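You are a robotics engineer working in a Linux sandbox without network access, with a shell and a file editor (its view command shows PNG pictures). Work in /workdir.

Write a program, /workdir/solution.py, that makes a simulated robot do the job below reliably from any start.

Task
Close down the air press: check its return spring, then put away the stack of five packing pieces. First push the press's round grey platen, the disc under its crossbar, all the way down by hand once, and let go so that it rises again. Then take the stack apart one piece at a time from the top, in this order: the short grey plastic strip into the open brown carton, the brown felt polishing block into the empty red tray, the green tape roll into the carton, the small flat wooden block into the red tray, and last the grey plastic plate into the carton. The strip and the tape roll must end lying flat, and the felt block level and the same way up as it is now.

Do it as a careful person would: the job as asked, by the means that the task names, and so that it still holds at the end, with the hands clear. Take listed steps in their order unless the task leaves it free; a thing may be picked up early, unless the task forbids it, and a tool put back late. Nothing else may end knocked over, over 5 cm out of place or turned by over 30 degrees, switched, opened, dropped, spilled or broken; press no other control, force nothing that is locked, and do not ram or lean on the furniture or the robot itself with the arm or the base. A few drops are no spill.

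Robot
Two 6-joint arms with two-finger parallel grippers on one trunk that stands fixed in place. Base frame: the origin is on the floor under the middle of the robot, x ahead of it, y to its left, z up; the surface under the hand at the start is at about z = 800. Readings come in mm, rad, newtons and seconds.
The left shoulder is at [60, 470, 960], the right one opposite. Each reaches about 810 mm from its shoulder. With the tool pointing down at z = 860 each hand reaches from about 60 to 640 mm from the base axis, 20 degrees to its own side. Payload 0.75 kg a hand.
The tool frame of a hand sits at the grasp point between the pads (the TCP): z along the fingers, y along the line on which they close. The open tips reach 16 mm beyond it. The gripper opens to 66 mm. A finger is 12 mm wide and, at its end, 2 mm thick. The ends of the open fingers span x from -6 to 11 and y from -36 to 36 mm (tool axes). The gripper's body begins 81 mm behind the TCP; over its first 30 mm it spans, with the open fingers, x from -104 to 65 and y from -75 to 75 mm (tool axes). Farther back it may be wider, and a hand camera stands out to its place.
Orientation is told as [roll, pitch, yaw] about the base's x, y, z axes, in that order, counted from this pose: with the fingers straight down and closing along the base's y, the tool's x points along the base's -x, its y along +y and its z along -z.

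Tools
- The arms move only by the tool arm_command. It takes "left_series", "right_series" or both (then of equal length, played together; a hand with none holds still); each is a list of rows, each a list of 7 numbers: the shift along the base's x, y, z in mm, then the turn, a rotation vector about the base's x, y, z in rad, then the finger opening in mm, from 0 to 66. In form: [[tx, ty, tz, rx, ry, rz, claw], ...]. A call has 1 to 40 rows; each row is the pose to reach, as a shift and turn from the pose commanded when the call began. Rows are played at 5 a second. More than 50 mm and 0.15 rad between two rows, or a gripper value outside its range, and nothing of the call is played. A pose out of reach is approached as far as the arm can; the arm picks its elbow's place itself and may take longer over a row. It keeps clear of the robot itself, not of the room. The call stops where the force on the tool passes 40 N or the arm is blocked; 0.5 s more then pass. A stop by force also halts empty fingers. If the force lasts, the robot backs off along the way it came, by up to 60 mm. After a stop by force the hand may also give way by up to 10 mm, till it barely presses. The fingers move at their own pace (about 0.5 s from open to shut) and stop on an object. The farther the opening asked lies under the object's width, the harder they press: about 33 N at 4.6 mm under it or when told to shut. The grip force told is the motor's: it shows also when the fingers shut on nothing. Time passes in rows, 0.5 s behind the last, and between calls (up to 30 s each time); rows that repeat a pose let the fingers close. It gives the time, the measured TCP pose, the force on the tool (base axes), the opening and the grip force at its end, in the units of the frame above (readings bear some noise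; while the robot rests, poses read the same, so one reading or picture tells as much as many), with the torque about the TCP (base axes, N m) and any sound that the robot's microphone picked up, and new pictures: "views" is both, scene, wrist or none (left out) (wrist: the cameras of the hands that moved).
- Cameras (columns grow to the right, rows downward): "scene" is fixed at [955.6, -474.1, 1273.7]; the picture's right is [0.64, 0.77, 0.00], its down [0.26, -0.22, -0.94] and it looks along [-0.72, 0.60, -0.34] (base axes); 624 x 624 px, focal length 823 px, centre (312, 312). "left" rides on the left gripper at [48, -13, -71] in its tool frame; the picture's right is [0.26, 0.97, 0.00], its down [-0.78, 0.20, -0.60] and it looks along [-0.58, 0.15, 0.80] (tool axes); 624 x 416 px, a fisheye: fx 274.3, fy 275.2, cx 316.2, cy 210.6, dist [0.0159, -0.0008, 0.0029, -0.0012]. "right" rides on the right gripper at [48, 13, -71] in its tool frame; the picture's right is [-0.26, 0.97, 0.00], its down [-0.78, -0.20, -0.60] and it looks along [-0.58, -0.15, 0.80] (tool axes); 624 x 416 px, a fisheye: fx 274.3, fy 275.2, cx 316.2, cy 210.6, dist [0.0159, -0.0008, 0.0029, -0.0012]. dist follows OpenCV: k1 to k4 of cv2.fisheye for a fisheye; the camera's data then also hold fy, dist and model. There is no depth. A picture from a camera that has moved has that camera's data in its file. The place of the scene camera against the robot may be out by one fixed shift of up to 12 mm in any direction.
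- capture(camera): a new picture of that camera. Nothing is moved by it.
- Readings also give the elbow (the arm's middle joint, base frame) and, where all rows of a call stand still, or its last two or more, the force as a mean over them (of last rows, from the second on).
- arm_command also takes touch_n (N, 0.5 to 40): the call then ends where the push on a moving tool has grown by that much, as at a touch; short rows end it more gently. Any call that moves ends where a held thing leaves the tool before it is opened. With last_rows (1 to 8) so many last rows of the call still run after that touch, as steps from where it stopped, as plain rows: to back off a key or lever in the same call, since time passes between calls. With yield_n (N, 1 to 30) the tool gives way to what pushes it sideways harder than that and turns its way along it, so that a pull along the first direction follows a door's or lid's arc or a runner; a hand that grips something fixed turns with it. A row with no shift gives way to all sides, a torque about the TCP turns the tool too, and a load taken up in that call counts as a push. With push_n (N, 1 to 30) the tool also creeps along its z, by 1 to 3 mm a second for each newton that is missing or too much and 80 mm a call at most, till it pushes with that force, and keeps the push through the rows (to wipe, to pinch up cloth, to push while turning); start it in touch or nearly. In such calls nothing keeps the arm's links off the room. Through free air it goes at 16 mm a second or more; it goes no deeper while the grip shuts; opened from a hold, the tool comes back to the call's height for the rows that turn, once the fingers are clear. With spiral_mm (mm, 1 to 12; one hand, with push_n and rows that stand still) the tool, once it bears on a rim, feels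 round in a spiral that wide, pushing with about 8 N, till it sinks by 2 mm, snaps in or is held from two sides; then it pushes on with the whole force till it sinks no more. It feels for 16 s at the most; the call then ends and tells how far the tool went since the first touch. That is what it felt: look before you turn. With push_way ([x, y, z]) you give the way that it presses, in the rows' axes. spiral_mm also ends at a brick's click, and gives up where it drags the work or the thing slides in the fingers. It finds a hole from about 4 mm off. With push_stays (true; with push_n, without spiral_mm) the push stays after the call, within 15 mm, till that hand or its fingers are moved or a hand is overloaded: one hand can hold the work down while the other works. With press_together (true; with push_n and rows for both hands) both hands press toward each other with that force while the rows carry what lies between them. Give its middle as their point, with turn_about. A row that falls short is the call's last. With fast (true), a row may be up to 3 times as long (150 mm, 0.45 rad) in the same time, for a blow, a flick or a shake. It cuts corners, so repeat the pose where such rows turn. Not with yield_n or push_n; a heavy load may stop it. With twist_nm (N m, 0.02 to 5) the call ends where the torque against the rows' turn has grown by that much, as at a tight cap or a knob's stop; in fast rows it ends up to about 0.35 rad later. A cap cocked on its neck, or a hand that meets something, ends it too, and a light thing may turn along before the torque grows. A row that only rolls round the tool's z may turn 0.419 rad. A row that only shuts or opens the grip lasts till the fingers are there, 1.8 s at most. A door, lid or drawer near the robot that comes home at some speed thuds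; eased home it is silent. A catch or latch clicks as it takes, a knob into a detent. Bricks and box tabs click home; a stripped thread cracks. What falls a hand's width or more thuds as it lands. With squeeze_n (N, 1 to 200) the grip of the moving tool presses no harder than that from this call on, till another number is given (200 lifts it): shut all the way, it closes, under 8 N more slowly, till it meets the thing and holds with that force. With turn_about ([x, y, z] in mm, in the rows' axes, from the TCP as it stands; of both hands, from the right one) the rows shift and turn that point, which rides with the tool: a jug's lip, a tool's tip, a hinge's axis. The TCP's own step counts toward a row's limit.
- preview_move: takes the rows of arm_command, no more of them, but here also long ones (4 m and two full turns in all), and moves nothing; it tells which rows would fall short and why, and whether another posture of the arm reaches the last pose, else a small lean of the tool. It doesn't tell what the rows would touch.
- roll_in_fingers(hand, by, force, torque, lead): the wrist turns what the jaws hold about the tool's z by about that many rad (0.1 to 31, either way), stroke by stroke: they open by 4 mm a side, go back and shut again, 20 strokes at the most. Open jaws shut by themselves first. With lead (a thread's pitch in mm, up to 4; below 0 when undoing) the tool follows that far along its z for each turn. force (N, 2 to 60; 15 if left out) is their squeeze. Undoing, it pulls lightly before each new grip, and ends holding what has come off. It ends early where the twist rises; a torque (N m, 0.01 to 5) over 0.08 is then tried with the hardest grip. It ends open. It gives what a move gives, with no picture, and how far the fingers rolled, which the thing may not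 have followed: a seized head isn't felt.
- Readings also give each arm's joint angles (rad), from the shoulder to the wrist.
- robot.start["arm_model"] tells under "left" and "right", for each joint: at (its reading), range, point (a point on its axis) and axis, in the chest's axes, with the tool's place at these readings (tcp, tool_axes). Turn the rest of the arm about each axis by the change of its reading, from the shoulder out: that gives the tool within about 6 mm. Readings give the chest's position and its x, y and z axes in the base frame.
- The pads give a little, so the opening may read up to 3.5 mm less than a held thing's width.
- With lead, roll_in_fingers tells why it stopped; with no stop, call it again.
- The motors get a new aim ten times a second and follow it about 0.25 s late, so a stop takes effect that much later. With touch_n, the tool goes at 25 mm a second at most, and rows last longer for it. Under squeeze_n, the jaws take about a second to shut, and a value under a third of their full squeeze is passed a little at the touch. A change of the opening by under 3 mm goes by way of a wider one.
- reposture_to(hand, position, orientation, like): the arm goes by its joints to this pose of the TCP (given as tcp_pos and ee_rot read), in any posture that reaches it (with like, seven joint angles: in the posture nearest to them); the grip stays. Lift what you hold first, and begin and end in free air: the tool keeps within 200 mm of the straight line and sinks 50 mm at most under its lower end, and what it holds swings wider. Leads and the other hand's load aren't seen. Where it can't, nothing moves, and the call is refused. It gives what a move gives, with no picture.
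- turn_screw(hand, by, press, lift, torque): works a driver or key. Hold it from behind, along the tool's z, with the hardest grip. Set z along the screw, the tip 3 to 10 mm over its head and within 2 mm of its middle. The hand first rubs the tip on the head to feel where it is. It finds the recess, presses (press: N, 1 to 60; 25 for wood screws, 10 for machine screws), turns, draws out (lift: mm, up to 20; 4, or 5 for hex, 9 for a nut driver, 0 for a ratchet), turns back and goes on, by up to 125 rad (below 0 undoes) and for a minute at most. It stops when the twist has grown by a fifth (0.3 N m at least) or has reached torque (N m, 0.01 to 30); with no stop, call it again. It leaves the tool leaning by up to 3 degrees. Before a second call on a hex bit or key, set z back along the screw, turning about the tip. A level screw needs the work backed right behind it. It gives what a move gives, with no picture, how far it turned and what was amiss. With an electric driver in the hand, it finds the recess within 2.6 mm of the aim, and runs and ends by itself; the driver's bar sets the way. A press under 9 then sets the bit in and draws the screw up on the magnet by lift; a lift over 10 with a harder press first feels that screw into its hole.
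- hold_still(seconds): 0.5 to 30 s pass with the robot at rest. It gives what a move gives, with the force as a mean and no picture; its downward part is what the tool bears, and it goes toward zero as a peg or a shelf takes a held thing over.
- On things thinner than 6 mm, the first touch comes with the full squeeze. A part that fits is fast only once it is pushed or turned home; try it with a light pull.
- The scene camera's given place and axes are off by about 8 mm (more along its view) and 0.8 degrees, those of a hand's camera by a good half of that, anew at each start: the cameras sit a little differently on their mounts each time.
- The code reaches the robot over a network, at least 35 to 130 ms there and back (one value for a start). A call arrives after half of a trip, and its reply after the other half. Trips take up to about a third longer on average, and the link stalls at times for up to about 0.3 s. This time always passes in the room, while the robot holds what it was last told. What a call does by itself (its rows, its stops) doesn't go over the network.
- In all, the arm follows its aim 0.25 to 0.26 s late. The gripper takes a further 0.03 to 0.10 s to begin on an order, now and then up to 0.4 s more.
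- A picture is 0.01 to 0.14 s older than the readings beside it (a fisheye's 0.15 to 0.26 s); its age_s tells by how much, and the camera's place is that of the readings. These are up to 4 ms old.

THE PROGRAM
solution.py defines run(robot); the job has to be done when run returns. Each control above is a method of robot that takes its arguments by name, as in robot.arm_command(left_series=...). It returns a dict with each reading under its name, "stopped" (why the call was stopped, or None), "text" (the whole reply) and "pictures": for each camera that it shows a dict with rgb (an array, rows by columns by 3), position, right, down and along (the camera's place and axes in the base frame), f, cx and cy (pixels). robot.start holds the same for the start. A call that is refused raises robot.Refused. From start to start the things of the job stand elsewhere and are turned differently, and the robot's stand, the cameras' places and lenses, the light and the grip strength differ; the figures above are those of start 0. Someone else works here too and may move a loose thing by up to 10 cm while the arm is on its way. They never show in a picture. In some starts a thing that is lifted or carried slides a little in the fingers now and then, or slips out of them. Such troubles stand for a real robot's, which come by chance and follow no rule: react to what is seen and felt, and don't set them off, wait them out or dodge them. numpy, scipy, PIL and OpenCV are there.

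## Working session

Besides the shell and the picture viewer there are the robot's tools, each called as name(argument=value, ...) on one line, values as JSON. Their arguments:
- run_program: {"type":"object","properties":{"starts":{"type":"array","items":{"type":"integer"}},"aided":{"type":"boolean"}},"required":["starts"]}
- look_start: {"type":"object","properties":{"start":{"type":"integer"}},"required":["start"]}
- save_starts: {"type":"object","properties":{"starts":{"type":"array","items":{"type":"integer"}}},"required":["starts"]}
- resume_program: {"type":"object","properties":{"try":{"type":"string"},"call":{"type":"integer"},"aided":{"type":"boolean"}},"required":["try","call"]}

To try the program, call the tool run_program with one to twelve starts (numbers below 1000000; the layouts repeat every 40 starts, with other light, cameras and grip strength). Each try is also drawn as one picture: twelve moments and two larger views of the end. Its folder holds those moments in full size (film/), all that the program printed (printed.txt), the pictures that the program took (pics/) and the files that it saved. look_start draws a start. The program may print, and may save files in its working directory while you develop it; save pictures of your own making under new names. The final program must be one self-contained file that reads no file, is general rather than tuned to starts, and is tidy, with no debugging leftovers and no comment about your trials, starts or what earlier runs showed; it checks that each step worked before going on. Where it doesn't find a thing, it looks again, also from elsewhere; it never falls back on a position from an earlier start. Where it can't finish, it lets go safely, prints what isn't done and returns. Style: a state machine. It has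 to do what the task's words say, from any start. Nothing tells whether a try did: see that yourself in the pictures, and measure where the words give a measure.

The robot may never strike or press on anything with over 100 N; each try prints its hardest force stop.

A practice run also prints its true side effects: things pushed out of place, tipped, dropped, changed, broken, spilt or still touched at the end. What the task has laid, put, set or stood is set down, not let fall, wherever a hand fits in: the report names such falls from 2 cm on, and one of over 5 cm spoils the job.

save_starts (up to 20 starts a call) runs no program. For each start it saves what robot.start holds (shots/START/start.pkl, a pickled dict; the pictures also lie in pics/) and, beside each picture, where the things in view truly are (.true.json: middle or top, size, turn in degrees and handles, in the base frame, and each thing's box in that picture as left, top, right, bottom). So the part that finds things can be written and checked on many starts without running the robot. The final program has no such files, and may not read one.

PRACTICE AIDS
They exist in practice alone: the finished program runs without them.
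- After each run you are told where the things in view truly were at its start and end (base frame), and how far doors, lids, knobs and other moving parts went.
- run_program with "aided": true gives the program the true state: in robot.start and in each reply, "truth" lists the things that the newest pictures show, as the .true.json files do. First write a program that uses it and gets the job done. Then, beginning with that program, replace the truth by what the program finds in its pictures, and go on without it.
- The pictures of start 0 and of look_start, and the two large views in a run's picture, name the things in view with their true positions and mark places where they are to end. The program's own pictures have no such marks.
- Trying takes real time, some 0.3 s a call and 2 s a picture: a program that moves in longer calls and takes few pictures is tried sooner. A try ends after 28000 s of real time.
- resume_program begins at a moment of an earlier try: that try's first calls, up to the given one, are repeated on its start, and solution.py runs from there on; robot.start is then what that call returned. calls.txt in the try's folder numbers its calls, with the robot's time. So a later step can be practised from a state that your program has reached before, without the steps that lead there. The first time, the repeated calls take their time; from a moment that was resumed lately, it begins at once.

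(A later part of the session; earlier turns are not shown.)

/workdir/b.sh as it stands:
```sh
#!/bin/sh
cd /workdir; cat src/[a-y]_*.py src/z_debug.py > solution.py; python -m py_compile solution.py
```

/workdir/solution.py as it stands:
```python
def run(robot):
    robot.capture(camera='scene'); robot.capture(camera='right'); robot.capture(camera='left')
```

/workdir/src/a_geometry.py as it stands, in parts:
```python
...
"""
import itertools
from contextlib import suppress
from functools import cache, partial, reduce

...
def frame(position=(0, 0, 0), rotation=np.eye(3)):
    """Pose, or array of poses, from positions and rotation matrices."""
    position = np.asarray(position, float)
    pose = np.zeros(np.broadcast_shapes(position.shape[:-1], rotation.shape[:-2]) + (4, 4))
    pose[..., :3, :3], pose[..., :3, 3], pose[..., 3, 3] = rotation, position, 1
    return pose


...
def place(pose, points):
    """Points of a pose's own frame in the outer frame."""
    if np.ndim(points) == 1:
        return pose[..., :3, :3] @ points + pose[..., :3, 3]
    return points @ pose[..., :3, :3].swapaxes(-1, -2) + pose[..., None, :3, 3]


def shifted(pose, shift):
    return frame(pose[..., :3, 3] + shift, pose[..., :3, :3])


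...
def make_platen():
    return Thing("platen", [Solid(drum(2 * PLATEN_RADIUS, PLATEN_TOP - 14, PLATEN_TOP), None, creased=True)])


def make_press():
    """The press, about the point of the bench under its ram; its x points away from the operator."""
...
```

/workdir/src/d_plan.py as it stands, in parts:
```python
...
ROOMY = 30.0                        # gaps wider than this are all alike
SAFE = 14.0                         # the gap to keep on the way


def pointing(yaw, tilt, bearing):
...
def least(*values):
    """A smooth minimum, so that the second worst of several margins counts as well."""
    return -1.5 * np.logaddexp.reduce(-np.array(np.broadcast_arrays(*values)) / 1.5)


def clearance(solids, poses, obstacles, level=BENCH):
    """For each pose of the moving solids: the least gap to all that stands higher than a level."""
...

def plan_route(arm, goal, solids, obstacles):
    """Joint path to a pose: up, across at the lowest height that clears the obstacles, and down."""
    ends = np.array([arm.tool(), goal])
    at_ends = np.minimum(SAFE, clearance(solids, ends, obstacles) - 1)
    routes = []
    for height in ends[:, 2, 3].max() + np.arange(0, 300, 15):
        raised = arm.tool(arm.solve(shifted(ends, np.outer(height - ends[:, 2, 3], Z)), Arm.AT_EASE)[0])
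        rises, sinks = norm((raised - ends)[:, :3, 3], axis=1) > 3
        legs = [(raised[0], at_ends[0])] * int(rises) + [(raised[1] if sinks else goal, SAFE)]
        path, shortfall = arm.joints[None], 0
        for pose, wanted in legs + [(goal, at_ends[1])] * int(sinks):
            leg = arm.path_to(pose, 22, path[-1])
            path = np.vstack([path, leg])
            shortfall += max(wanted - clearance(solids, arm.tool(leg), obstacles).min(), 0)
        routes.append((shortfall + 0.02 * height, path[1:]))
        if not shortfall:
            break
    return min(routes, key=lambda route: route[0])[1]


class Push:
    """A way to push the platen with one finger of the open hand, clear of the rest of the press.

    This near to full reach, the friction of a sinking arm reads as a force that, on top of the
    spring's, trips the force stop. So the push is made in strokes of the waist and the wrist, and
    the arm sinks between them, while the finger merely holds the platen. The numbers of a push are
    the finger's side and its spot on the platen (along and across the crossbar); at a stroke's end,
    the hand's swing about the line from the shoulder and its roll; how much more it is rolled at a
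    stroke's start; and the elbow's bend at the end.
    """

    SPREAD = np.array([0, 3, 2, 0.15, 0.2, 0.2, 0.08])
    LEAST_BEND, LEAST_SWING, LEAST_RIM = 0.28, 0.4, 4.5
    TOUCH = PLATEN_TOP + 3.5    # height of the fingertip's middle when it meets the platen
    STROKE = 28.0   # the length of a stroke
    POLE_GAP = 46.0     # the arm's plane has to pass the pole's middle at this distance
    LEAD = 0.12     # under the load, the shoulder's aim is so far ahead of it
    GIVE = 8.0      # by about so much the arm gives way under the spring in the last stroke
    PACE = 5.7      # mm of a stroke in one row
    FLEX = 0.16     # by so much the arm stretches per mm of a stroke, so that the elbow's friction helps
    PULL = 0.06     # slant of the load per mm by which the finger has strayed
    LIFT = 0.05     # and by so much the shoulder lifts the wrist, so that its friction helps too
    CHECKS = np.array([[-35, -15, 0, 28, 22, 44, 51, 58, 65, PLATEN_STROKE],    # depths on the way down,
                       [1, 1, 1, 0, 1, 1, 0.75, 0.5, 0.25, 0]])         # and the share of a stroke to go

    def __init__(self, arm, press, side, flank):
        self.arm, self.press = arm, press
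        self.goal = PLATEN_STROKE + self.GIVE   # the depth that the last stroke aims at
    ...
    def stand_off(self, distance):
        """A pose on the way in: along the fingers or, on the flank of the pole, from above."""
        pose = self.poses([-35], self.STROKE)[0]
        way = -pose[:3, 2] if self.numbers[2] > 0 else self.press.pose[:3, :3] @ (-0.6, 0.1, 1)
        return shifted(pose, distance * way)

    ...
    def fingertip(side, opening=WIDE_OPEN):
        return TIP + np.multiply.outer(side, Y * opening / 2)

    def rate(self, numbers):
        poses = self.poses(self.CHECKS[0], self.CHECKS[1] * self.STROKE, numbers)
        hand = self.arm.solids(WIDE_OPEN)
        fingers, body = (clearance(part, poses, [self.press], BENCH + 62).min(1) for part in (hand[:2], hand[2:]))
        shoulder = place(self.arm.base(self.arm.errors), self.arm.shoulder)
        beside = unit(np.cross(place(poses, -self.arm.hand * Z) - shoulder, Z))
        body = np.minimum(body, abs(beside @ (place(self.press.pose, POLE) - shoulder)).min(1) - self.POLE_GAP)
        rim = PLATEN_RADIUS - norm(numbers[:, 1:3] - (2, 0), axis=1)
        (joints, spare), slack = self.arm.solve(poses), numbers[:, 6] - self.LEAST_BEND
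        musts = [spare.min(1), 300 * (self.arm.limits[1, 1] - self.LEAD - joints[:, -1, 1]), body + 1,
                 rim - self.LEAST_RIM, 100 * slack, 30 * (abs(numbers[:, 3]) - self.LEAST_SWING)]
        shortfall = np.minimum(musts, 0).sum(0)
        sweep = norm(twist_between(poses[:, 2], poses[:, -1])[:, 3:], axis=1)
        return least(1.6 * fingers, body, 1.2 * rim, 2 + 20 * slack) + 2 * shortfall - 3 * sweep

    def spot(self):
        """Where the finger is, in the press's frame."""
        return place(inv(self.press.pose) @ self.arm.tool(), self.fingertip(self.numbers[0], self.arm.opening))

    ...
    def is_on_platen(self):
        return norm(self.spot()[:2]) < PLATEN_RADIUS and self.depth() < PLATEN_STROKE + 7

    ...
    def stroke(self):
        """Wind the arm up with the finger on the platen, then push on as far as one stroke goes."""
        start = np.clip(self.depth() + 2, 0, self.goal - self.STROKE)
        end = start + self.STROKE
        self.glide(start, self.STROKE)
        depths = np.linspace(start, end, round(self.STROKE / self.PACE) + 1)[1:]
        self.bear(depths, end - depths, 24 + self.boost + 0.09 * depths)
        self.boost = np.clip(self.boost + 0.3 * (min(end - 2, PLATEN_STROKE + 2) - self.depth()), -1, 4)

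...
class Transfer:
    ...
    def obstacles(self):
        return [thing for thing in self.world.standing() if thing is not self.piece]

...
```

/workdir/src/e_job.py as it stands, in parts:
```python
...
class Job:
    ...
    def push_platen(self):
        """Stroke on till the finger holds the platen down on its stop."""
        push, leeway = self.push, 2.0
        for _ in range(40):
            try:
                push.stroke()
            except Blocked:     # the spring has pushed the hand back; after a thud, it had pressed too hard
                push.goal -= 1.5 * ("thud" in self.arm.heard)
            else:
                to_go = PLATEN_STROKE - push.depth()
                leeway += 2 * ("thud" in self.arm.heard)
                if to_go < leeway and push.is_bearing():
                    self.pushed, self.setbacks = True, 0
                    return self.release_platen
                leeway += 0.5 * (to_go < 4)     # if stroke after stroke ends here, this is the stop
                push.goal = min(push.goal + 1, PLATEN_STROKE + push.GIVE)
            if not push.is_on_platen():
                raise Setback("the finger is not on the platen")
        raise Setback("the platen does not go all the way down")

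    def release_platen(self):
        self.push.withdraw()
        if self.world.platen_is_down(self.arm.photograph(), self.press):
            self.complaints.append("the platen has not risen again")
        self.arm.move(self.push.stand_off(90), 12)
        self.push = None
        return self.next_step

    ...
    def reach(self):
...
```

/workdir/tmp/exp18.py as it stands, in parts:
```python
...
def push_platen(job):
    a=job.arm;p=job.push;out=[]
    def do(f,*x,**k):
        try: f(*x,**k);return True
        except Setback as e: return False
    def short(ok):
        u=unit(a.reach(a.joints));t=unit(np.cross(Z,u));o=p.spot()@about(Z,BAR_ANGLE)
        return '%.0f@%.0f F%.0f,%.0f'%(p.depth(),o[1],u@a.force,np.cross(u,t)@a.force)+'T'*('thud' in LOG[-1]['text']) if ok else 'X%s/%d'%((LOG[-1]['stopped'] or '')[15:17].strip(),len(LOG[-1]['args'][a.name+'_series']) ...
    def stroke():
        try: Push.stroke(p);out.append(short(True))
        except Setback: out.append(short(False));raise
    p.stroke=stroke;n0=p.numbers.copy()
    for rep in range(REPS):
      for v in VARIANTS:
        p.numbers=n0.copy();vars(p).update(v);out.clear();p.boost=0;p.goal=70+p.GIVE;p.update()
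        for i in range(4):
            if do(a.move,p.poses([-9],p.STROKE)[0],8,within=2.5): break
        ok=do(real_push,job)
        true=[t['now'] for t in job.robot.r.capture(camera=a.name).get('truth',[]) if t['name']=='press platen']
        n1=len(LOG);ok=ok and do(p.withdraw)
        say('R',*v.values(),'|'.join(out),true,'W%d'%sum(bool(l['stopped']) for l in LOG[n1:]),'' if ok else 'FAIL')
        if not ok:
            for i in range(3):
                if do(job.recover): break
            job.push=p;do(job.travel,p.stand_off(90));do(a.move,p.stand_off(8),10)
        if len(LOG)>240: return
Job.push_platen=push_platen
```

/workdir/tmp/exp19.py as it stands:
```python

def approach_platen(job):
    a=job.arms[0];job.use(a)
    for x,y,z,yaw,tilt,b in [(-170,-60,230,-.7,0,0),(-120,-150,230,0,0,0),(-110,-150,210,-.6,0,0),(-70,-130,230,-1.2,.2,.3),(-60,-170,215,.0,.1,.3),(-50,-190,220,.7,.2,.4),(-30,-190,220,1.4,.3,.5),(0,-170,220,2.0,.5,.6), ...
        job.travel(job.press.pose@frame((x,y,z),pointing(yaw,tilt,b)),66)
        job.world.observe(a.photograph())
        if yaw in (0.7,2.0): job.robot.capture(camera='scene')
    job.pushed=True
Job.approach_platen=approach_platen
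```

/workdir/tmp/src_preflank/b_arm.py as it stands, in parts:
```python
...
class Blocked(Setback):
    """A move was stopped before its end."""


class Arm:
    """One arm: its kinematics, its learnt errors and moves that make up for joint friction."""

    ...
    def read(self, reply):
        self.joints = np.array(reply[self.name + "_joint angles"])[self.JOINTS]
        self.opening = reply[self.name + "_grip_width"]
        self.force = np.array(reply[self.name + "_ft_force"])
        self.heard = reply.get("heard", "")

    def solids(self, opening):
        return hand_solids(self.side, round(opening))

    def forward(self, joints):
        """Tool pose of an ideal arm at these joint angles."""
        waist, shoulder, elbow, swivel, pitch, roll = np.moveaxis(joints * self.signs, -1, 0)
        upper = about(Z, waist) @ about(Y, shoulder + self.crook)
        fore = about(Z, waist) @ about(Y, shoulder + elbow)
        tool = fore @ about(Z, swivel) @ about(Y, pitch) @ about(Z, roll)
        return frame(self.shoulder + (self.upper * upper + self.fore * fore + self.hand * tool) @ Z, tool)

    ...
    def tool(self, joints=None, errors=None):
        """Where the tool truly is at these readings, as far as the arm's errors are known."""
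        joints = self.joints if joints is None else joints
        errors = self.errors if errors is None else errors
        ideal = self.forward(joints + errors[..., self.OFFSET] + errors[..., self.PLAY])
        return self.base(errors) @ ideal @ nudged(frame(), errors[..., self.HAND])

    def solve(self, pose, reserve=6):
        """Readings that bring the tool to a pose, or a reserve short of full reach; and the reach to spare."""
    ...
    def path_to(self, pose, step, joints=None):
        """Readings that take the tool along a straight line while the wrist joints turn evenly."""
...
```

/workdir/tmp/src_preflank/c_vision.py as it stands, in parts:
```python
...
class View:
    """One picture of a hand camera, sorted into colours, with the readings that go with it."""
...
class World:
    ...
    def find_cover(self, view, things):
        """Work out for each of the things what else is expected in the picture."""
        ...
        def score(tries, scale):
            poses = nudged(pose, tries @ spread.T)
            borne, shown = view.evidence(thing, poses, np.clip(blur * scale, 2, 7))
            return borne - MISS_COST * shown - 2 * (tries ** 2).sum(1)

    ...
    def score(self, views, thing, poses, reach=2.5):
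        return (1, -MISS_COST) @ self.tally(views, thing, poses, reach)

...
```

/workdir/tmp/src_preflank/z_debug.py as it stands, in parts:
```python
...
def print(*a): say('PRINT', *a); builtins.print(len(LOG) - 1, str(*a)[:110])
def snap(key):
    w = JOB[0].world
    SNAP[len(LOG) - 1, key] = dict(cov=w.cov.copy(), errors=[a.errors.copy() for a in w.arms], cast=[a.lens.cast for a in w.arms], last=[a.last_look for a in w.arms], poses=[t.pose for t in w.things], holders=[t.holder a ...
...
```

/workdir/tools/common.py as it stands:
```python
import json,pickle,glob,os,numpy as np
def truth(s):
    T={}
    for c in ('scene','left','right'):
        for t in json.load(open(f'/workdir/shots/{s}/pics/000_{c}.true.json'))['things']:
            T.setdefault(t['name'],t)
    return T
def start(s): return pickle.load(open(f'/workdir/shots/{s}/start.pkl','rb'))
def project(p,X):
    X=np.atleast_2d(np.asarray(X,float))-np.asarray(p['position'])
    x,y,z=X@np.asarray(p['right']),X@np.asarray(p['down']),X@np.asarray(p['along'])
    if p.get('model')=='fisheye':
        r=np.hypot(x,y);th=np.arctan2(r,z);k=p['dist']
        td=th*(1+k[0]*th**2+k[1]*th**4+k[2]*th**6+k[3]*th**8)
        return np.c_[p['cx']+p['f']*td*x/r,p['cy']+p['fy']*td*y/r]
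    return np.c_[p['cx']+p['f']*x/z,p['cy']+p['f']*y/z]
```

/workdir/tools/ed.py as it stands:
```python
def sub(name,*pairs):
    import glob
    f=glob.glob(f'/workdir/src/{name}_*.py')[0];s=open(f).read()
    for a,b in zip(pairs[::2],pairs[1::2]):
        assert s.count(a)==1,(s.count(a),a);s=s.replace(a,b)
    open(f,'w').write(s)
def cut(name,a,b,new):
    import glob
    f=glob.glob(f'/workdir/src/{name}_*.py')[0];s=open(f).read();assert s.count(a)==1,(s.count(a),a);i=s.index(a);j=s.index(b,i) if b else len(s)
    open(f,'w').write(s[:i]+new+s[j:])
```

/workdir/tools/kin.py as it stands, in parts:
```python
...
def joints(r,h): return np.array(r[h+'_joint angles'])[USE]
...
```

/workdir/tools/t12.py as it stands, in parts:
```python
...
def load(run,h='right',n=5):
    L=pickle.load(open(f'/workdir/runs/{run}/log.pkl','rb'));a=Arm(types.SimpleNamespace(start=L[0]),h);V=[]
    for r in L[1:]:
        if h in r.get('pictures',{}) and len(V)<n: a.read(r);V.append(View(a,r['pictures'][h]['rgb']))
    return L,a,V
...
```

```bash
cd /workdir && cat src/c_vision.py
```

```text
# ------------------------------------------------------------------ pictures

class Lens:
    """A hand camera's fisheye model."""

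    def __init__(self, picture):
        self.focal = np.array([picture["f"], picture["fy"]])
        self.centre = np.array([picture["cx"], picture["cy"]])
        self.warp = np.r_[np.array(picture["dist"])[::-1], 1]
        self.cast = None    # the camera's colour cast, once it has been measured
        rows, columns = picture["rgb"].shape[:2]
        self.cells = np.stack(np.meshgrid(np.arange(0.5, columns, 2), np.arange(0.5, rows, 2)), -1)
        offset = (self.cells - self.centre) / self.focal
        angles = np.linspace(0, 1.5, 300)
        angle = np.interp(norm(offset, axis=-1), angles * np.polyval(self.warp, angles ** 2), angles)
        self.rays = np.dstack([unit(offset) * np.sin(angle)[..., None], np.cos(angle)])
        self.blind = angle > 1.08
        self.blind[[0, -1]] = True

    def pixels(self, points):
        radius = np.hypot(points[..., 0], points[..., 1]) + 1e-9
        angle = np.minimum(np.arctan2(radius, points[..., 2]), 1.6)
        scale = angle * np.polyval(self.warp, angle ** 2) / radius
        return self.centre + self.focal * points[..., :2] * scale[..., None]

    def depth(self, solids, pose):
        """Half-size picture of the distance to solids whose pose in the camera's frame is given."""
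        depth = np.full(self.blind.shape, 1e4, np.float32)
        for solid in solids:
            towards = unit(place(pose, solid.corners))
            axis = unit(towards.mean(0))
            spread = (towards @ axis).min()
            near = self.rays @ axis >= (spread if spread > 0 else -1)
            entry = solid.entry(inv(pose)[:3, 3], self.rays[near] @ pose[:3, :3])
            depth[near] = np.minimum(depth[near], entry)
        return depth


def lookup(image, pixels):
    column, row = np.moveaxis(np.rint(pixels).astype(int), -1, 0)
    return image[row.clip(0, image.shape[0] - 1), column.clip(0, image.shape[1] - 1)]


class View:
    """One picture of a hand camera, sorted into colours, with the readings that go with it."""

    def __init__(self, arm, rgb):
        self.arm, self.lens, self.rgb = arm, arm.lens, rgb
        self.joints, self.opening = arm.joints, arm.opening
        image = cv2.GaussianBlur(rgb.astype(np.float32), (0, 0), 0.7)
        chroma = np.log(image[..., ::2] + 8) - np.log(image[..., 1:2] + 8)
        if self.lens.cast is None:
            lit, cast = chroma[(image.min(2) > 70) & (image.max(2) < 235)], np.zeros(2, np.float32)
            for radius in (0.2, 0.12, 0.08, 0.05):
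                cast = np.vstack([cast, lit[norm(lit - cast, axis=1) < radius]]).mean(0)
            self.lens.cast = cast
        warm, cold = np.moveaxis(chroma - self.lens.cast, -1, 0)
        hue, saturation, light = np.degrees(np.arctan2(cold, warm)), np.hypot(warm, cold), image.mean(2)
        violet = cold + 1.2 * warm + 0.03 * ramp(light, 70, 30)     # the tinge of the grey plastic
        self.colours = {
            "red": ramp(abs(hue + 3), 28, 18) * ramp(saturation, 0.15, 0.33),
            "brown": ramp(abs(hue + 54), 26, 16) * ramp(saturation, 0.1, 0.25),
            "green": ramp(abs(hue + 140), 40, 25) * ramp(saturation, 0.15, 0.35),
            "blue": ramp(abs(hue - 105), 35, 22) * ramp(saturation, 0.2, 0.4),
            "grey": ramp(saturation, 0.32, 0.22) * ramp(light, 160, 130) * ramp(violet, 0.032, 0.072),
            "pale": ramp(saturation, 0.35, 0.25) * ramp(light, 50, 80),
            "dark": ramp(image.max(2), 80, 50)}
        image[..., ::2] /= np.exp(self.lens.cast)
        self.shades = np.dstack([image.mean(2), 2 * (image[..., ::2] - image[..., 1:2])])
        self.cover = {}     # for each thing: depth of all else, and where that has the thing's colour

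    def outline(self, thing, solid, poses):
        """The solid's visible outline for each of the poses (camera frame).

        Gives, per outline point: the pose's index, the point on the solid, its pixel, the outward
        direction in the picture and the length in pixels that it stands for.
        """
        eyes = -np.einsum("hji,hj->hi", poses[:, :3, :3], poses[:, :3, 3])
        first, second = (eyes @ side.T > (side * solid.points).sum(1) for side in (solid.first, solid.second))
        which, sample = np.nonzero((first != second) | (first & solid.creases))
        points, rotations = solid.points[sample], poses[which, :3, :3]
        seen = np.einsum("nij,nj->ni", rotations, points) + poses[which, :3, 3]
        pixels = self.lens.pixels(seen)
        along = self.lens.pixels(seen + np.einsum("nij,nj->ni", rotations, solid.spans[sample])) - pixels
        outward = unit(along)[:, ::-1] * (-1, 1) * np.where(first[which, sample], 1, -1)[:, None]
        free = norm(seen, axis=1) < lookup(self.cover[thing][0], pixels / 2 - 0.25)
        for mask in thing.masks:
            if mask is not solid:
                free &= mask.entry(eyes[which], points - eyes[which]) > 0.995
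        return which[free], points[free], pixels[free], outward[free], norm(along[free], axis=1)

    def evidence(self, thing, poses, reach=2.5):
        """For each pose: how many pixels of outline the picture bears out, and how many should show."""
        borne, shown = np.zeros((2, len(poses)))
        for solid in thing.looks:
            which, _, pixels, outward, length = self.outline(thing, solid, poses)
            inner, outer = pixels - reach * outward, pixels + reach * outward
            inside, outside = lookup(self.shades, inner), lookup(self.shades, outer)
            proof = ramp(norm(inside - outside, axis=1) / (20 + inside[:, 0]), 0.06, 0.25)
            if solid.colour:
                colour = self.colours[solid.colour]
                alike = lookup(self.cover[thing][1], outer / 2 - 0.25)
                change = np.maximum(1 - lookup(colour, outer), 0.7 * np.maximum(alike, proof))
                proof = lookup(colour, inner) * change * (0.6 + 0.4 * proof)
            lit = 0.3 + 0.7 * ramp(inside[:, 0], 20, 45)    # deep shade tells little either way
            borne += np.bincount(which, proof * length, len(poses))
            shown += np.bincount(which, np.maximum(proof, lit) * length, len(poses))
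        return borne, shown

    def edges(self, thing, pose, reach):
        """Outline points, the edge pixels found within reach of them, their normals and weights."""
        found = []
        offsets = np.arange(-reach - 3, reach + 3.1, 0.5)
        for solid in thing.looks:
            _, points, pixels, outward, length = self.outline(thing, solid, pose[None])
            if not len(points):
                continue
            lines = (pixels[:, None] + offsets[:, None] * outward[:, None]).astype(np.float32)
            shades = cv2.remap(self.shades, lines, None, cv2.INTER_CUBIC, borderMode=cv2.BORDER_REPLICATE)
            slope = norm(shades[:, 6:-4] - shades[:, 4:-6], axis=2)
            before, here, after = slope[:, :-2], slope[:, 1:-1], slope[:, 2:]
            merit = ((here >= before) & (here > after) & (here > 3.5)) * np.minimum(here, 25)
            merit *= np.exp(-0.5 * (offsets[6:-6] / reach) ** 2)
            if solid.colour:
                colour = cv2.remap(self.colours[solid.colour], lines, None, cv2.INTER_LINEAR)
                merit *= np.maximum(colour[:, 1:-11] - colour[:, 11:-1] - 0.3, 0)
            keep = np.flatnonzero(merit.max(1) > 0)
            peak = keep, merit[keep].argmax(1)
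            shift = offsets[6:-6][peak[1]] + (before - after)[peak] / (before - 2 * here + after)[peak] / 4
            found.append((points[keep], pixels[keep] + shift[:, None] * outward[keep], outward[keep],
                          np.minimum(length[keep] / 6, 1)))
        return [np.concatenate(column) for column in zip(*found)]


# ------------------------------------------------------------------ the estimate

SLIDE = np.array([1, 1, 0, 0, 0, 0])        # ways in which a thing can be off, per mm: shifted,
FLAT = np.array([1, 1, 0, 0, 0, 0.02])      # turned as well,
FREE = np.array([1, 1, 1, 0.03, 0.03, 0.03])    # or anyhow
SEATED = 0.15 * FREE                        # how well a thing lies on what is under it
SLIP = np.array([2, 0.3, 2, 0.015, 0.06, 0.015])    # how a piece can shift in the fingers
FOUND = SEATED + (10, 10, 0, 0, 0, 0.08)    # how well a search places a thing
MISS_COST = 0.4     # a pose scores its pixels of outline that are borne out, less this share of all


class World:
    """Kalman filter over the errors of both arms and the poses of all things."""

    GOOD_MATCH = 0.55   # share of its outline that must be borne out for a thing to count as seen
    IN_VIEW = 60        # pixels of outline that must show for a picture to tell anything

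    def __init__(self, arms, things):
        self.arms, self.things = arms, things
        sigma = []
        for member in arms + things:
            own = Arm.ERROR_SIGMA if member in arms else FREE
            member.slots = np.arange(len(own)) + len(sigma)
            sigma += list(own)
        self.cov = np.diag(np.square(sigma))

    def known(self):
        return [thing for thing in self.things if thing.pose is not None]

    def standing(self):
        return [thing for thing in self.known() if not thing.holder]

    def put(self, thing, pose, sigma, holder=None):
        """Start a thing's estimate afresh."""
        thing.pose, thing.holder = pose, holder
        self.fade(thing.slots, 0, sigma)

    def fade(self, slots, share, sigma):
        self.cov[slots] *= share
        self.cov[:, slots] *= share
        self.cov[slots, slots] += (1 - share ** 2) * sigma ** 2

    def contents(self, container):
        return [thing for thing in self.standing() if thing is not container and container.holds(thing)]

    def doubt(self, thing, sigma):
        """Allow that a thing has shifted a little, and with it what it contains."""
        group = [thing] + ([] if thing.holder else self.contents(thing))
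        for one, other in itertools.product(group, group):
            self.cov[one.slots, other.slots] += sigma ** 2

    def to_camera(self, view, held=False, errors=None):
        """Transform into a view's camera frame from the base frame or, if held, the tool frame."""
        arm = view.arm
        errors = arm.errors if errors is None else errors
        mount = nudged(arm.mount, errors[..., Arm.MOUNT])
        return inv(mount if held else arm.tool(view.joints, errors) @ mount)

    def linearise(self, view, thing, change=0.0):
        """A thing's pose in the camera's frame after a change of the state, and its derivative."""
        count, step = len(self.cov), 1e-5
        changes = change + step * np.eye(count + 1, count, -1)
        pose = thing.pose if thing.slots is None else nudged(thing.pose, changes[:, thing.slots])
        poses = self.to_camera(view, thing.holder, view.arm.errors + changes[:, view.arm.slots]) @ pose
        return poses[0], twist_between(poses[0], poses[1:]).T / step

    def find_cover(self, view, things):
        """Work out for each of the things what else is expected in the picture."""
        fingers = view.lens.depth(view.arm.solids(view.opening)[:5], self.to_camera(view, held=True))
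        fingers = cv2.erode(np.where(view.lens.blind, 0, fingers), np.ones((5, 5)))
        depths = {other: view.lens.depth(other.body, self.to_camera(view, other.holder) @ other.pose)
                  for other in self.known() if other.holder in (None, view.arm)}
        for thing in things:
            nearest, alike = np.full_like(fingers, 1e4), np.zeros_like(fingers)
            for other, depth in depths.items():
                if other is not thing:
                    alike[depth < nearest] = other.colour == thing.colour
                    nearest = np.minimum(nearest, depth)
            nearest = np.minimum(1.01 * nearest + 1, cv2.erode(nearest, np.ones((3, 3))) + 12)
            own = np.where(view.lens.blind, 0, 1e4) if thing.name == "fingers" else fingers
            view.cover[thing] = np.minimum(nearest, own), alike

    def track(self, view, thing):
        """The pose in the camera's frame that fits best among those that the estimate allows."""
        pose, slope = self.linearise(view, thing)
        spread = np.linalg.cholesky(slope @ self.cov @ slope.T + 1e-10 * np.eye(6))
        guesses = np.vstack([np.zeros(6), 1.3 * RANDOM.normal(size=(1200, 6))])
        blur = view.lens.pixels(nudged(pose, guesses @ spread.T)[:, :3, 3]).std(0).max()

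        def score(tries, scale):
            poses = nudged(pose, tries @ spread.T)
            borne, shown = view.evidence(thing, poses, np.clip(blur * scale, 2, 7))
            return borne - MISS_COST * shown - 2 * (tries ** 2).sum(1)

        scales = [scale for scale in 0.5 * 0.65 ** np.arange(8) if scale > min(0.3, 0.5 / blur)]
        best = evolve(guesses[:int(100 + 50 * blur)], score,
                      lambda tries, scale: tries + scale * RANDOM.normal(size=tries.shape), scales, 12, 16)
        return nudged(pose, spread @ best)

    def verdict(self, view, thing, pose):
        """True if the picture shows the thing at that pose, False if not, None if it can't tell."""
        borne, shown = np.ravel(view.evidence(thing, pose[None]))
        return None if shown < self.IN_VIEW else bool(borne > self.GOOD_MATCH * shown)

    def fit(self, view, poses):
        """The change of the state, and its covariance, that lays the outlines on the edges."""
        prior, change = inv(self.cov), np.zeros(len(self.cov))
        information = prior
        for reach, outliers in ((4, (50, 8, 2)), (3, (1.5, 1)), (2, (0.7, 0.7))):
            edges = {thing: view.edges(thing, pose, reach) for thing, pose in poses.items()}
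            poses = dict(poses)
            for outlier in outliers:
                information, pull = prior.copy(), prior @ change
                for thing in filter(edges.get, edges):
                    points, pixels, normals, weights = edges[thing]
                    poses[thing], slope = self.linearise(view, thing, change)
                    near = nudged(poses[thing], 1e-5 * np.eye(7, 6, -1))
                    miss = ((view.lens.pixels(place(near, points)) - pixels) * normals).sum(-1)
                    rows = (miss[1:] - miss[0]).T / 1e-5
                    weighted = rows.T * weights / (1 + (miss[0] / outlier) ** 2)
                    information += slope.T @ (weighted @ rows) @ slope
                    pull += slope.T @ (weighted @ miss[0])
                change = change - np.linalg.solve(information, pull)
        return change, inv(information)

    def observe(self, view, things=None):
        """Take in a picture. Gives the verdict on each known thing."""
        arm = view.arm
        memory = 0.9 * np.exp(-2 * norm(view.joints - arm.last_look))
        self.fade(arm.slots[Arm.PLAY], memory, Arm.ERROR_SIGMA[Arm.PLAY])
        arm.errors[Arm.PLAY] *= memory
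        arm.last_look = view.joints
        things = things or [thing for thing in self.known() if thing.holder in (None, arm)]
        self.find_cover(view, things)
        poses = {thing: self.track(view, thing) for thing in things
                 if self.verdict(view, thing, self.to_camera(view, thing.holder) @ thing.pose) is not None}
        verdicts = {thing: self.verdict(view, thing, pose) for thing, pose in poses.items()}
        change, cov = self.fit(view, {thing: poses[thing] for thing in poses if verdicts[thing]})
        self.cov = (cov + cov.T) / 2
        for member in self.arms:
            member.errors = member.errors + change[member.slots]
        for thing in self.known():
            thing.pose = nudged(thing.pose, change[thing.slots])
        return verdicts

    def align_camera(self, views):
        """Learn how a camera sits on its hand from the open fingers, dark in all of the pictures."""
        view = View(views[0].arm, np.max([view.rgb for view in views], axis=0))
        fingers = make_fingers(view.opening)
        fingers.pose, fingers.holder = frame(), view.arm
        return self.observe(view, [fingers]).get(fingers) and self.observe(view, [fingers]).get(fingers)

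    def spots(self, view, thing, heights):
        """Points at the given heights that lie behind random pixels of the thing's colour."""
        odds = cv2.blur(view.colours[thing.colour], (5, 5))[::2, ::2] ** 4
        odds = odds * (view.cover[thing][0] > 120) * (1.02 - view.cover[thing][1])
        camera = inv(self.to_camera(view))
        rays = view.lens.rays.reshape(-1, 3) @ camera[:3, :3].T
        odds = (odds.ravel().astype(float) + 1e-9) * (rays[:, 2] < -0.25)
        rays = rays[RANDOM.choice(len(rays), len(heights), p=odds / odds.sum())]
        return camera[:3, 3] + rays * ((heights - camera[2, 3]) / rays[:, 2])[:, None]

    def press_guesses(self, views):
        """The places along the bench's far side that lay the press's hoses on thin coloured lines."""
        poses = frame(np.stack(grid(np.arange(450, 900, 5), np.arange(-450, 450, 5), [BENCH]), 1))
        misses = np.zeros(len(poses))
        for view, (colour, course) in itertools.product(views, HOSES.items()):
            lines = cv2.morphologyEx(view.colours[colour], cv2.MORPH_TOPHAT, np.ones((9, 9)))
            gaps = cv2.distanceTransform(np.uint8(lines < 0.5), cv2.DIST_L2, 3)
            points = np.linspace(course[:-1], course[1:], 4, endpoint=False).reshape(-1, 3)
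            misses += lookup(gaps, view.lens.pixels(place(self.to_camera(view) @ poses, points))).clip(max=10).sum(1)
        return poses[np.argsort(misses)[:50]]

    def resting_guesses(self, views, thing, levels=(BENCH,)):
        """Poses behind pixels of the thing's colour in which it rests at one of the levels."""
        guesses = []
        for view in views:
            count = 3000 // len(views)
            rests = thing.rests[RANDOM.integers(len(thing.rests), size=count)]
            spots = self.spots(view, thing, RANDOM.choice(levels, count) + abs(rests[:, 2]) @ thing.size / 2)
            guesses.append(frame(spots, about(Z, RANDOM.uniform(0, 2 * np.pi, count)) @ rests))
        guesses = np.concatenate(guesses)
        distances = np.min([norm(guesses[:, :3, 3] - arm.shoulder, axis=1) for arm in self.arms], axis=0)
        return guesses[distances <= max(680, distances.min())]

    def tally(self, views, thing, poses, reach=4):
        """The evidence of several pictures together."""
        return sum(np.array(view.evidence(thing, self.to_camera(view, thing.holder) @ poses, reach)) for view in views)

    def score(self, views, thing, poses, reach=2.5):
        return (1, -MISS_COST) @ self.tally(views, thing, poses, reach)

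    def shows(self, views, thing, pose):
        """Whether the pictures together show the thing at this pose."""
        self.prepare(views, thing)
        borne, shown = self.tally(views, thing, pose[None])[:, 0]
        return borne > max(thing.plainness * shown, 3 * self.IN_VIEW)

    def search(self, views, thing, guesses, freedom=FLAT):
        """The pose near any of the guesses that the pictures together bear out best."""
        def mutate(poses, scale):
            return nudged(poses, scale * freedom * RANDOM.normal(size=(len(poses), 6)))

        return evolve(guesses, lambda poses, scale: self.score(views, thing, poses, np.clip(scale, 2, 7)),
                      mutate, (8, 6, 5, 4, 3, 2, 1.5, 1, 0.7), 40, 10)

    def prepare(self, views, thing):
        for view in views:
            self.find_cover(view, [thing])

    def best_fit(self, views, things, openings):
        """Take in the pictures after each of several opening steps, and keep the best outcome.

        If none shows any of the things, the estimate stays as it was. Tells whether one did.
        """
        def save():
            return self.cov.copy(), [arm.errors.copy() for arm in self.arms], [thing.pose for thing in self.things]

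        def restore(cov, errors, poses):
            self.cov = cov.copy()
            for arm, values in zip(self.arms, errors):
                arm.errors = values.copy()
            for thing, pose in zip(self.things, poses):
                thing.pose = pose

        def clearness(view):
            self.find_cover(view, things)
            return sum(self.tally([view], thing, thing.pose[None])[1, 0] for thing in things)

        outcomes = [(0, save())]
        for opening in openings:
            restore(*outcomes[0][1])
            opening()
            for view in sorted(views, key=clearness, reverse=True):
                self.observe(view, things)
            scores = [self.score(views, thing, thing.pose[None])[0] for thing in things
                      if self.shows(views, thing, thing.pose)]
            outcomes.append((sum(scores), save()))
        score, state = max(outcomes, key=lambda outcome: outcome[0])
        restore(*state)
        return score > 0

    def calibrate(self, views, things):
        """Learn an arm's errors from its pictures of known things."""
        things = [thing for thing in things if thing.pose is not None]
        return bool(things) and self.best_fit(views, things, [partial(self.observe, view, things) for view in views[:3]])

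    def find_container(self, views, container):
        """Each picture is searched by itself, as they may not agree before the arm is calibrated."""
        def sight(view):
            self.find_cover(view, [container])
            pose = self.search([view], container, self.resting_guesses([view], container), FREE * (1, 1, 1, 0.2, 0.2, 1))
            self.put(container, frame((*pose[:2, 3], BENCH + container.size[2] / 2), about(Z, heading(pose))), FOUND + 20 * SLIDE)
            self.observe(view, [container])

        self.best_fit(views, [container], [partial(sight, view) for view in views[-5:]])

    def find_press(self, views, press):
        self.prepare(views, press)
        pose = self.search(views, press, self.press_guesses(views), SLIDE / 2)
        self.best_fit(views, [press], [partial(self.put, press, pose, SEATED + FLAT + 15 * SLIDE)])

    def find_stack(self, views, pieces):
        """Look for these pieces lying on one another, the first on top."""
        stack, heights = make_stack(pieces)
        self.prepare(views, stack)
        pose = self.search(views, stack, self.resting_guesses(views, stack))
        found = self.shows(views, stack, pose)
        for piece, height in zip(pieces, heights):
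            self.put(piece, shifted(pose, height * Z), SEATED + 2 * FLAT)
        if found and self.shows(views, pieces[0], pieces[0].pose):
            return True
        self.forget(*pieces)
        return False

    def find_piece(self, views, piece, levels):
        """Look for a piece that rests at one of the levels or leans on something."""
        self.prepare(views, piece)
        guesses = self.resting_guesses(views, piece, levels)
        resting = self.search(views, piece, guesses)
        guesses[::3] = resting
        leaning = self.search(views, piece, nudged(guesses, 10 * FREE * RANDOM.normal(size=(len(guesses), 6))), FREE)
        is_resting = (1.15, -1) @ self.score(views, piece, np.array([resting, leaning])) > 0
        pose, sigma = (resting, FOUND + FREE / 2) if is_resting else (leaning, 4 * FREE)
        self.best_fit(views, [piece], [partial(self.put, piece, pose, sigma)])

    @staticmethod
    def forget(*things):
        for thing in things:
            thing.pose = thing.holder = None

    def has_moved(self, view, thing):
        """Check whether a thing was pushed or has slipped; if so, follow it and all that went with it."""
        spread, freedom, sigma, group = 4 * SLIP, SLIP / 2, 2 * SLIP, [thing]
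        if not thing.holder:
            spread, freedom, sigma = 45 * SLIDE + 15 * FLAT, FLAT, FOUND
            group = [other for other in self.standing() if norm((other.pose - thing.pose)[:2, 3]) < 60]
        self.find_cover(view, group)
        camera = self.to_camera(view, thing.holder)
        here = inv(camera) @ self.track(view, thing)
        borne, shown = self.tally([view], thing, here[None], 2.5)[:, 0]
        if borne > max(0.85 * shown, self.IN_VIEW):
            return False
        steps = RANDOM.normal(size=(5000, 6)).clip(-2, 2) * RANDOM.choice([0.12, 1, 1, 1, 1], (5000, 1))
        there = self.search([view], thing, nudged(thing.pose, spread * steps), freedom)
        old, new = self.score([view], thing, np.array([here, there]))
        if new < old + 0.15 * shown + 25 or not self.verdict(view, thing, camera @ there):
            return False
        motion = there @ inv(thing.pose)
        for other in group:
            old, new = self.score([view], other, np.array([other.pose, motion @ other.pose]), 4)
            if new >= old or other is thing:
                self.put(other, motion @ other.pose, sigma, thing.holder)
        return True

    def platen_is_down(self, view, press):
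        """Whether a picture shows the platen at the bottom of its travel rather than at the top."""
        platen = make_platen()
        self.find_cover(view, [platen])
        offsets = 2 * RANDOM.normal(size=(500, 3))
        up, down = (self.score([view], platen, shifted(press.pose, offsets - depth * Z)).max()
                    for depth in (0, PLATEN_STROKE))
        return down > up
```

```bash
cd /workdir && cat > tmp/l4.py <<'E'
exec(open('/workdir/tools/dev.py').read())
for d in sorted(glob.glob('/workdir/runs/061*')+glob.glob('/workdir/runs/05[78]*')):
  LOG=pickle.load(open(d+'/log.pkl','rb'));SNAP=pickle.load(open(d+'/snap.pkl','rb'))
  job=Job(types.SimpleNamespace(start=LOG[0]));w=job.world;out=[]
  pics=sorted(glob.glob(d+'/pics/*t.png'));n=0;k=0
  # captures made outside the log: match by camera pose
  import json
  for f in pics:
    J=json.load(open(f[:-3]+'json'));name=f.split('_')[-1][:-4]
    a=job.arms[name=='left']
    c=min((c for c in range(1,len(LOG))),key=lambda c:norm((a.forward(np.array(LOG[c][name+'_joint angles'])[a.JOINTS])@a.mount)[:3,3]-J['position']))
    ks=[k for k in SNAP if k[0]<=c and k[1]=='post']
    if c<30 or LOG[c].get('pictures') or not ks: continue
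    s=SNAP[max(ks)]
    for arm,e,ca in zip(job.arms,s['errors'],s['cast']): arm.errors=e;arm.lens.cast=ca
    for t,p in zip(w.things,s['poses']): t.pose=p
    a.read(LOG[c]);v=View(a,cv2.imread(f)[...,::-1].copy());press=job.press;platen=make_platen();w.find_cover(v,[platen])
    dep=Push.TOUCH-min(place(inv(press.pose)@a.tool(),Push.fingertip(sd))[2] for sd in (-1,1))
    off=2*RANDOM.normal(size=(500,3));sc=[w.score([v],platen,shifted(press.pose,off-x*Z)).max() for x in (0,35,50,60,70)]
    out.append('%.0f:%s'%(dep,','.join('%.0f'%x for x in sc)))
  print(d[-12:],' '.join(out[:7]),flush=True)
E
python tmp/l4.py
```

```text
Traceback (most recent call last):
  File "/workdir/tmp/l4.py", line 4, in <module>
    job=Job(types.SimpleNamespace(start=LOG[0]));w=job.world;out=[]
  File "sol", line 1302, in __init__
  File "sol", line 318, in __init__
KeyError: 'right'
```

```bash
cd /workdir && sed -i "s/^  job=Job/  if 'right' not in LOG[0]['pictures'] or 'left' not in LOG[0]['pictures']: continue\n  job=Job/" tmp/l4.py && python tmp/l4.py
```

```text
061_start160 69:17,-51,-60,45,55 68:15,-67,-65,21,66 69:17,-56,-63,5,76 69:21,-16,-53,10,68 69:5,-39,-83,22,75 68:15,-59,-77,17,55
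061_start162 72:-44,151,110,127,176 72:-47,131,109,100,164 72:-39,134,129,160,168 72:-41,127,113,109,157 72:-34,142,120,118,169 72:-43,137,106,111,161
061_start179 83:2,-2,20,9,92 83:-5,-1,-7,-2,67 82:-5,-10,11,3,66 82:-5,-11,-13,-3,64 83:-5,-2,15,5,76 81:-7,-5,14,22,96
061_start180 86:20,25,-3,44,164 86:34,34,34,51,150 86:28,33,-7,47,170 85:30,32,-24,42,154 86:8,22,-27,41,164 68:14,79,172,68,-23
061_start203 72:-49,135,132,116,185 72:-53,118,161,71,193 72:-58,130,165,79,196 72:-47,149,133,110,159 72:-67,137,135,117,208 72:-55,136,139,96,193
061_start212 73:-32,128,92,53,153 73:-37,137,106,77,125 39:-36,132,48,1,-46 73:-40,145,101,84,151 70:-60,123,84,102,166 70:-38,168,95,107,115
061_start228 59:18,144,53,160,40 76:-48,129,120,45,159 73:-44,121,88,58,157 74:-51,137,118,94,176 73:-35,134,103,71,169 73:-43,134,84,73,145
```

```bash
cd /workdir && cat > tmp/e.py <<'E'
from ed import *
cut('d','def plan_route(','class Push:','''def plan_route(arm, goal, solids, obstacles):
    """Joint path to a pose: up, across and down, as low and as straight as clears the obstacles."""
    ends = np.array([arm.tool(), goal])
    at_ends = np.minimum(SAFE, clearance(solids, ends, obstacles) - 1)
    lowest, routes = ends[:, 2, 3].max(), []
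    heights = np.arange(lowest, max(lowest, CEILING) + 1, 15)
    for detour, height in itertools.product((0, 1), heights):
        raised = arm.tool(arm.solve(shifted(ends, np.outer(height - ends[:, 2, 3], Z)), Arm.AT_EASE)[0])
        rises, sinks = norm((raised - ends)[:, :3, 3], axis=1) > 3
        drawn_in = frame((250, 170 * arm.side, max(height, BENCH + 230)), DOWN)
        legs = [(raised[0], at_ends[0])] * int(rises) + [(drawn_in, SAFE)] * detour
        legs += [(raised[1], SAFE), (goal, at_ends[1])] if sinks else [(goal, SAFE)]
        path, shortfall = arm.joints[None], 0
        for pose, wanted in legs:
            leg = arm.path_to(pose, 22, path[-1])
            path = np.vstack([path, leg])
            shortfall += max(wanted - clearance(solids, arm.tool(leg), obstacles).min(), 0)
        routes.append((shortfall + 0.02 * height + 2 * detour, path[1:]))
        if not shortfall:
            break
    return min(routes, key=lambda route: route[0])[1]


''')
sub('d','''SAFE = 14.0                         # the gap to keep on the way
''','''SAFE = 14.0                         # the gap to keep on the way
CEILING = BENCH + 330               # what hangs over the bench isn't known, so no way leads higher
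''',
'''        return least(1.6 * fingers, body, 1.2 * rim, 2 + 20 * slack) + 2 * shortfall - 3 * sweep
''','''        cramped = numbers[:, 2] < 0     # the flank of the pole
        return least(1.6 * fingers, body, 1.2 * rim, 2 + 20 * slack) + 2 * shortfall - 3 * sweep - 3 * cramped
''',
'norm(self.spot()[:2]) < PLATEN_RADIUS and','norm(self.spot()[:2]) < PLATEN_RADIUS + 3 and')
sub('b','''    """A move was stopped before its end."""
''','''    """A move was stopped before its end."""

    def row(self):
        return int(next(iter(re.findall(r"row (\\d+)", str(self))), 0))
''')
sub('a','import itertools\n','import itertools\nimport re\n')
sub('d','''    PACE = 5.7      # mm of a stroke in one row
''','''    ROWS = 5        # and its number of rows
''','round(self.STROKE / self.PACE) + 1','self.ROWS + 1')
sub('d','''    ROWS = 5        # and its number of rows
''','','''    STROKE = 28.0   # the length of a stroke
''','''    STROKE, ROWS = 28.0, 5      # the length of a stroke
''')
sub('e','''            except Blocked:     # the spring has pushed the hand back; after a thud, it had pressed too hard
                push.goal -= 1.5 * ("thud" in self.arm.heard)
''','''            except Blocked as stop:     # at the end of a stroke, this means that it pressed too hard
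                push.goal -= 1.5 * ("thud" in self.arm.heard or stop.row() > push.ROWS + 1)
''')
E
PYTHONPATH=tools python tmp/e.py && ./b.sh && cat > tmp/g8.py <<'E'
exec(open('/workdir/tools/dev.py').read())
for hnd,xy,sd,fl in (('right',(701,-93),1,-1),('right',(701,-93),-1,-1),('right',(651,-93),-1,-1),('right',(651,-93),-1,1),('right',(651,-143),1,1),('right',(751,-193),-1,1),('left',(651,-43),1,1)):
    a=Arm(types.SimpleNamespace(start=start(0)),hnd);press=make_press();press.pose=frame(xy+(800,))
    p=Push(a,press,sd,fl);park=frame((250,450*a.side,1100),DOWN);S=p.stand_off(90)
    print(xy,'%.1f'%p.merit,p.numbers[:3],S[:3,3],clearance(a.solids(66),np.array([p.stand_off(x) for x in range(0,91,15)]),[press]))
    for A,B in ((park,S),(S,park),(S,frame((xy[0]-291,xy[1]+13,930),DOWN))):
        a.joints=a.solve(A)[0];t0=time.time();path=plan_route(a,B,a.solids(66),[press]);P=a.tool(path);W=a.reach(path)[:,:2];q=(place(press.pose,POLE)-a.shoulder)[:2]
        f=(W@q/(W*W).sum(1)).clip(0,1)
        print('   n%d zmax%.0f gap%.0f arm-pole%.0f t%.1f'%(len(path),P[:,2,3].max(),clearance(a.solids(66),P,[press]).min(),norm(W*f[:,None]-q,axis=1).min(),time.time()-t0),'detour' if norm(P[:,:2,3]-(250,170*a.side),axis=1).min()<3 else '')
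E
python tmp/g8.py
```

```text
(701, -93) -5.6 [  1.   -9.6 -24.9] [ 649.7 -127.8 1109.9] [ 8.4  8.7  6.1 14.1 18.2 24.7 28.7]
   n38 zmax1125 gap7 arm-pole56 t0.0 detour
   n38 zmax1125 gap7 arm-pole56 t0.0 detour
   n31 zmax1109 gap19 arm-pole60 t0.0 
(701, -93) -3.5 [ -1.   -7.5 -22.6] [ 665.  -128.5 1109.9] [12.1 12.8  8.6  9.  11.6 19.8 22.9]
   n33 zmax1110 gap12 arm-pole63 t0.0 detour
   n33 zmax1110 gap12 arm-pole63 t0.0 detour
   n24 zmax1109 gap26 arm-pole66 t0.0 
(651, -93) 0.7 [ -1.    6.6 -21.6] [ 632.3 -116.6 1109. ] [10.6  5.5  2.1  0.8  4.3  8.  15. ]
   n32 zmax1109 gap15 arm-pole70 t0.0 detour
   n32 zmax1109 gap21 arm-pole70 t0.0 detour
   n22 zmax1108 gap21 arm-pole72 t0.0 
(651, -93) 3.7 [-1.  -9.  24.2] [ 526.7  -39.9 1032. ] [19.1 26.9 30.  30.  30.  30.  30. ]
   n27 zmax1100 gap20 arm-pole220 t0.0 
   n27 zmax1100 gap20 arm-pole220 t0.0 
   n17 zmax1032 gap30 arm-pole288 t0.0 
(651, -143) 7.1 [ 1.   2.9 22.9] [ 536.6  -81.4 1029.1] [17.3 24.9 30.  30.  30.  30.  30. ]
   n35 zmax1100 gap30 arm-pole225 t0.0 
   n35 zmax1100 gap30 arm-pole225 t0.0 
   n43 zmax1029 gap30 arm-pole299 t0.0 
(751, -193) 1.2 [-1.  -4.2 26.6] [ 626.3 -131.4 1024.9] [21.3 30.  30.  30.  30.  30.  30. ]
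   n27 zmax1100 gap30 arm-pole326 t0.0 
   n27 zmax1100 gap30 arm-pole326 t0.0 
   n18 zmax1025 gap30 arm-pole322 t0.0 
(651, -43) 8.1 [ 1.   5.3 23.4] [ 535.5   23.2 1020. ] [10.1 15.1 20.3 28.2 30.  30.  30. ]
   n35 zmax1100 gap30 arm-pole438 t0.0 
   n35 zmax1100 gap30 arm-pole438 t0.0 
   n43 zmax1020 gap30 arm-pole339 t0.0 
```

```bash
cd /workdir && python - <<'E'
s=open('tmp/exp18.py').read()
s=s.replace("        if len(LOG)>240: return\n","        if len(LOG)>260: return\n    SIDES.pop(0)\n    if not SIDES: return\n    job.release_platen();job.setbacks=0;return job.approach_platen\n")
s+='''
real_init=Push.__init__
def init(p,arm,press,side,flank):
    real_init(p,arm,press,side,flank);p.merit-=100*(side!=SIDES[0])
Push.__init__=init
'''
open('tmp/exp19.py','w').write(s)
E
cat > tools/r.sh <<'E'
for d in /workdir/runs/$1*; do echo ${d##*/}; grep ' R \| push \|Setback' $d/notes.txt | sed 's/ R / /' | cut -c1-200; done
E
./b.sh; cat tmp/exp19.py >> solution.py; echo "REPS=4;SIDES=[1,-1];VARIANTS=[dict(GIVE=7)]" >> solution.py
```

```text
(no output)
```

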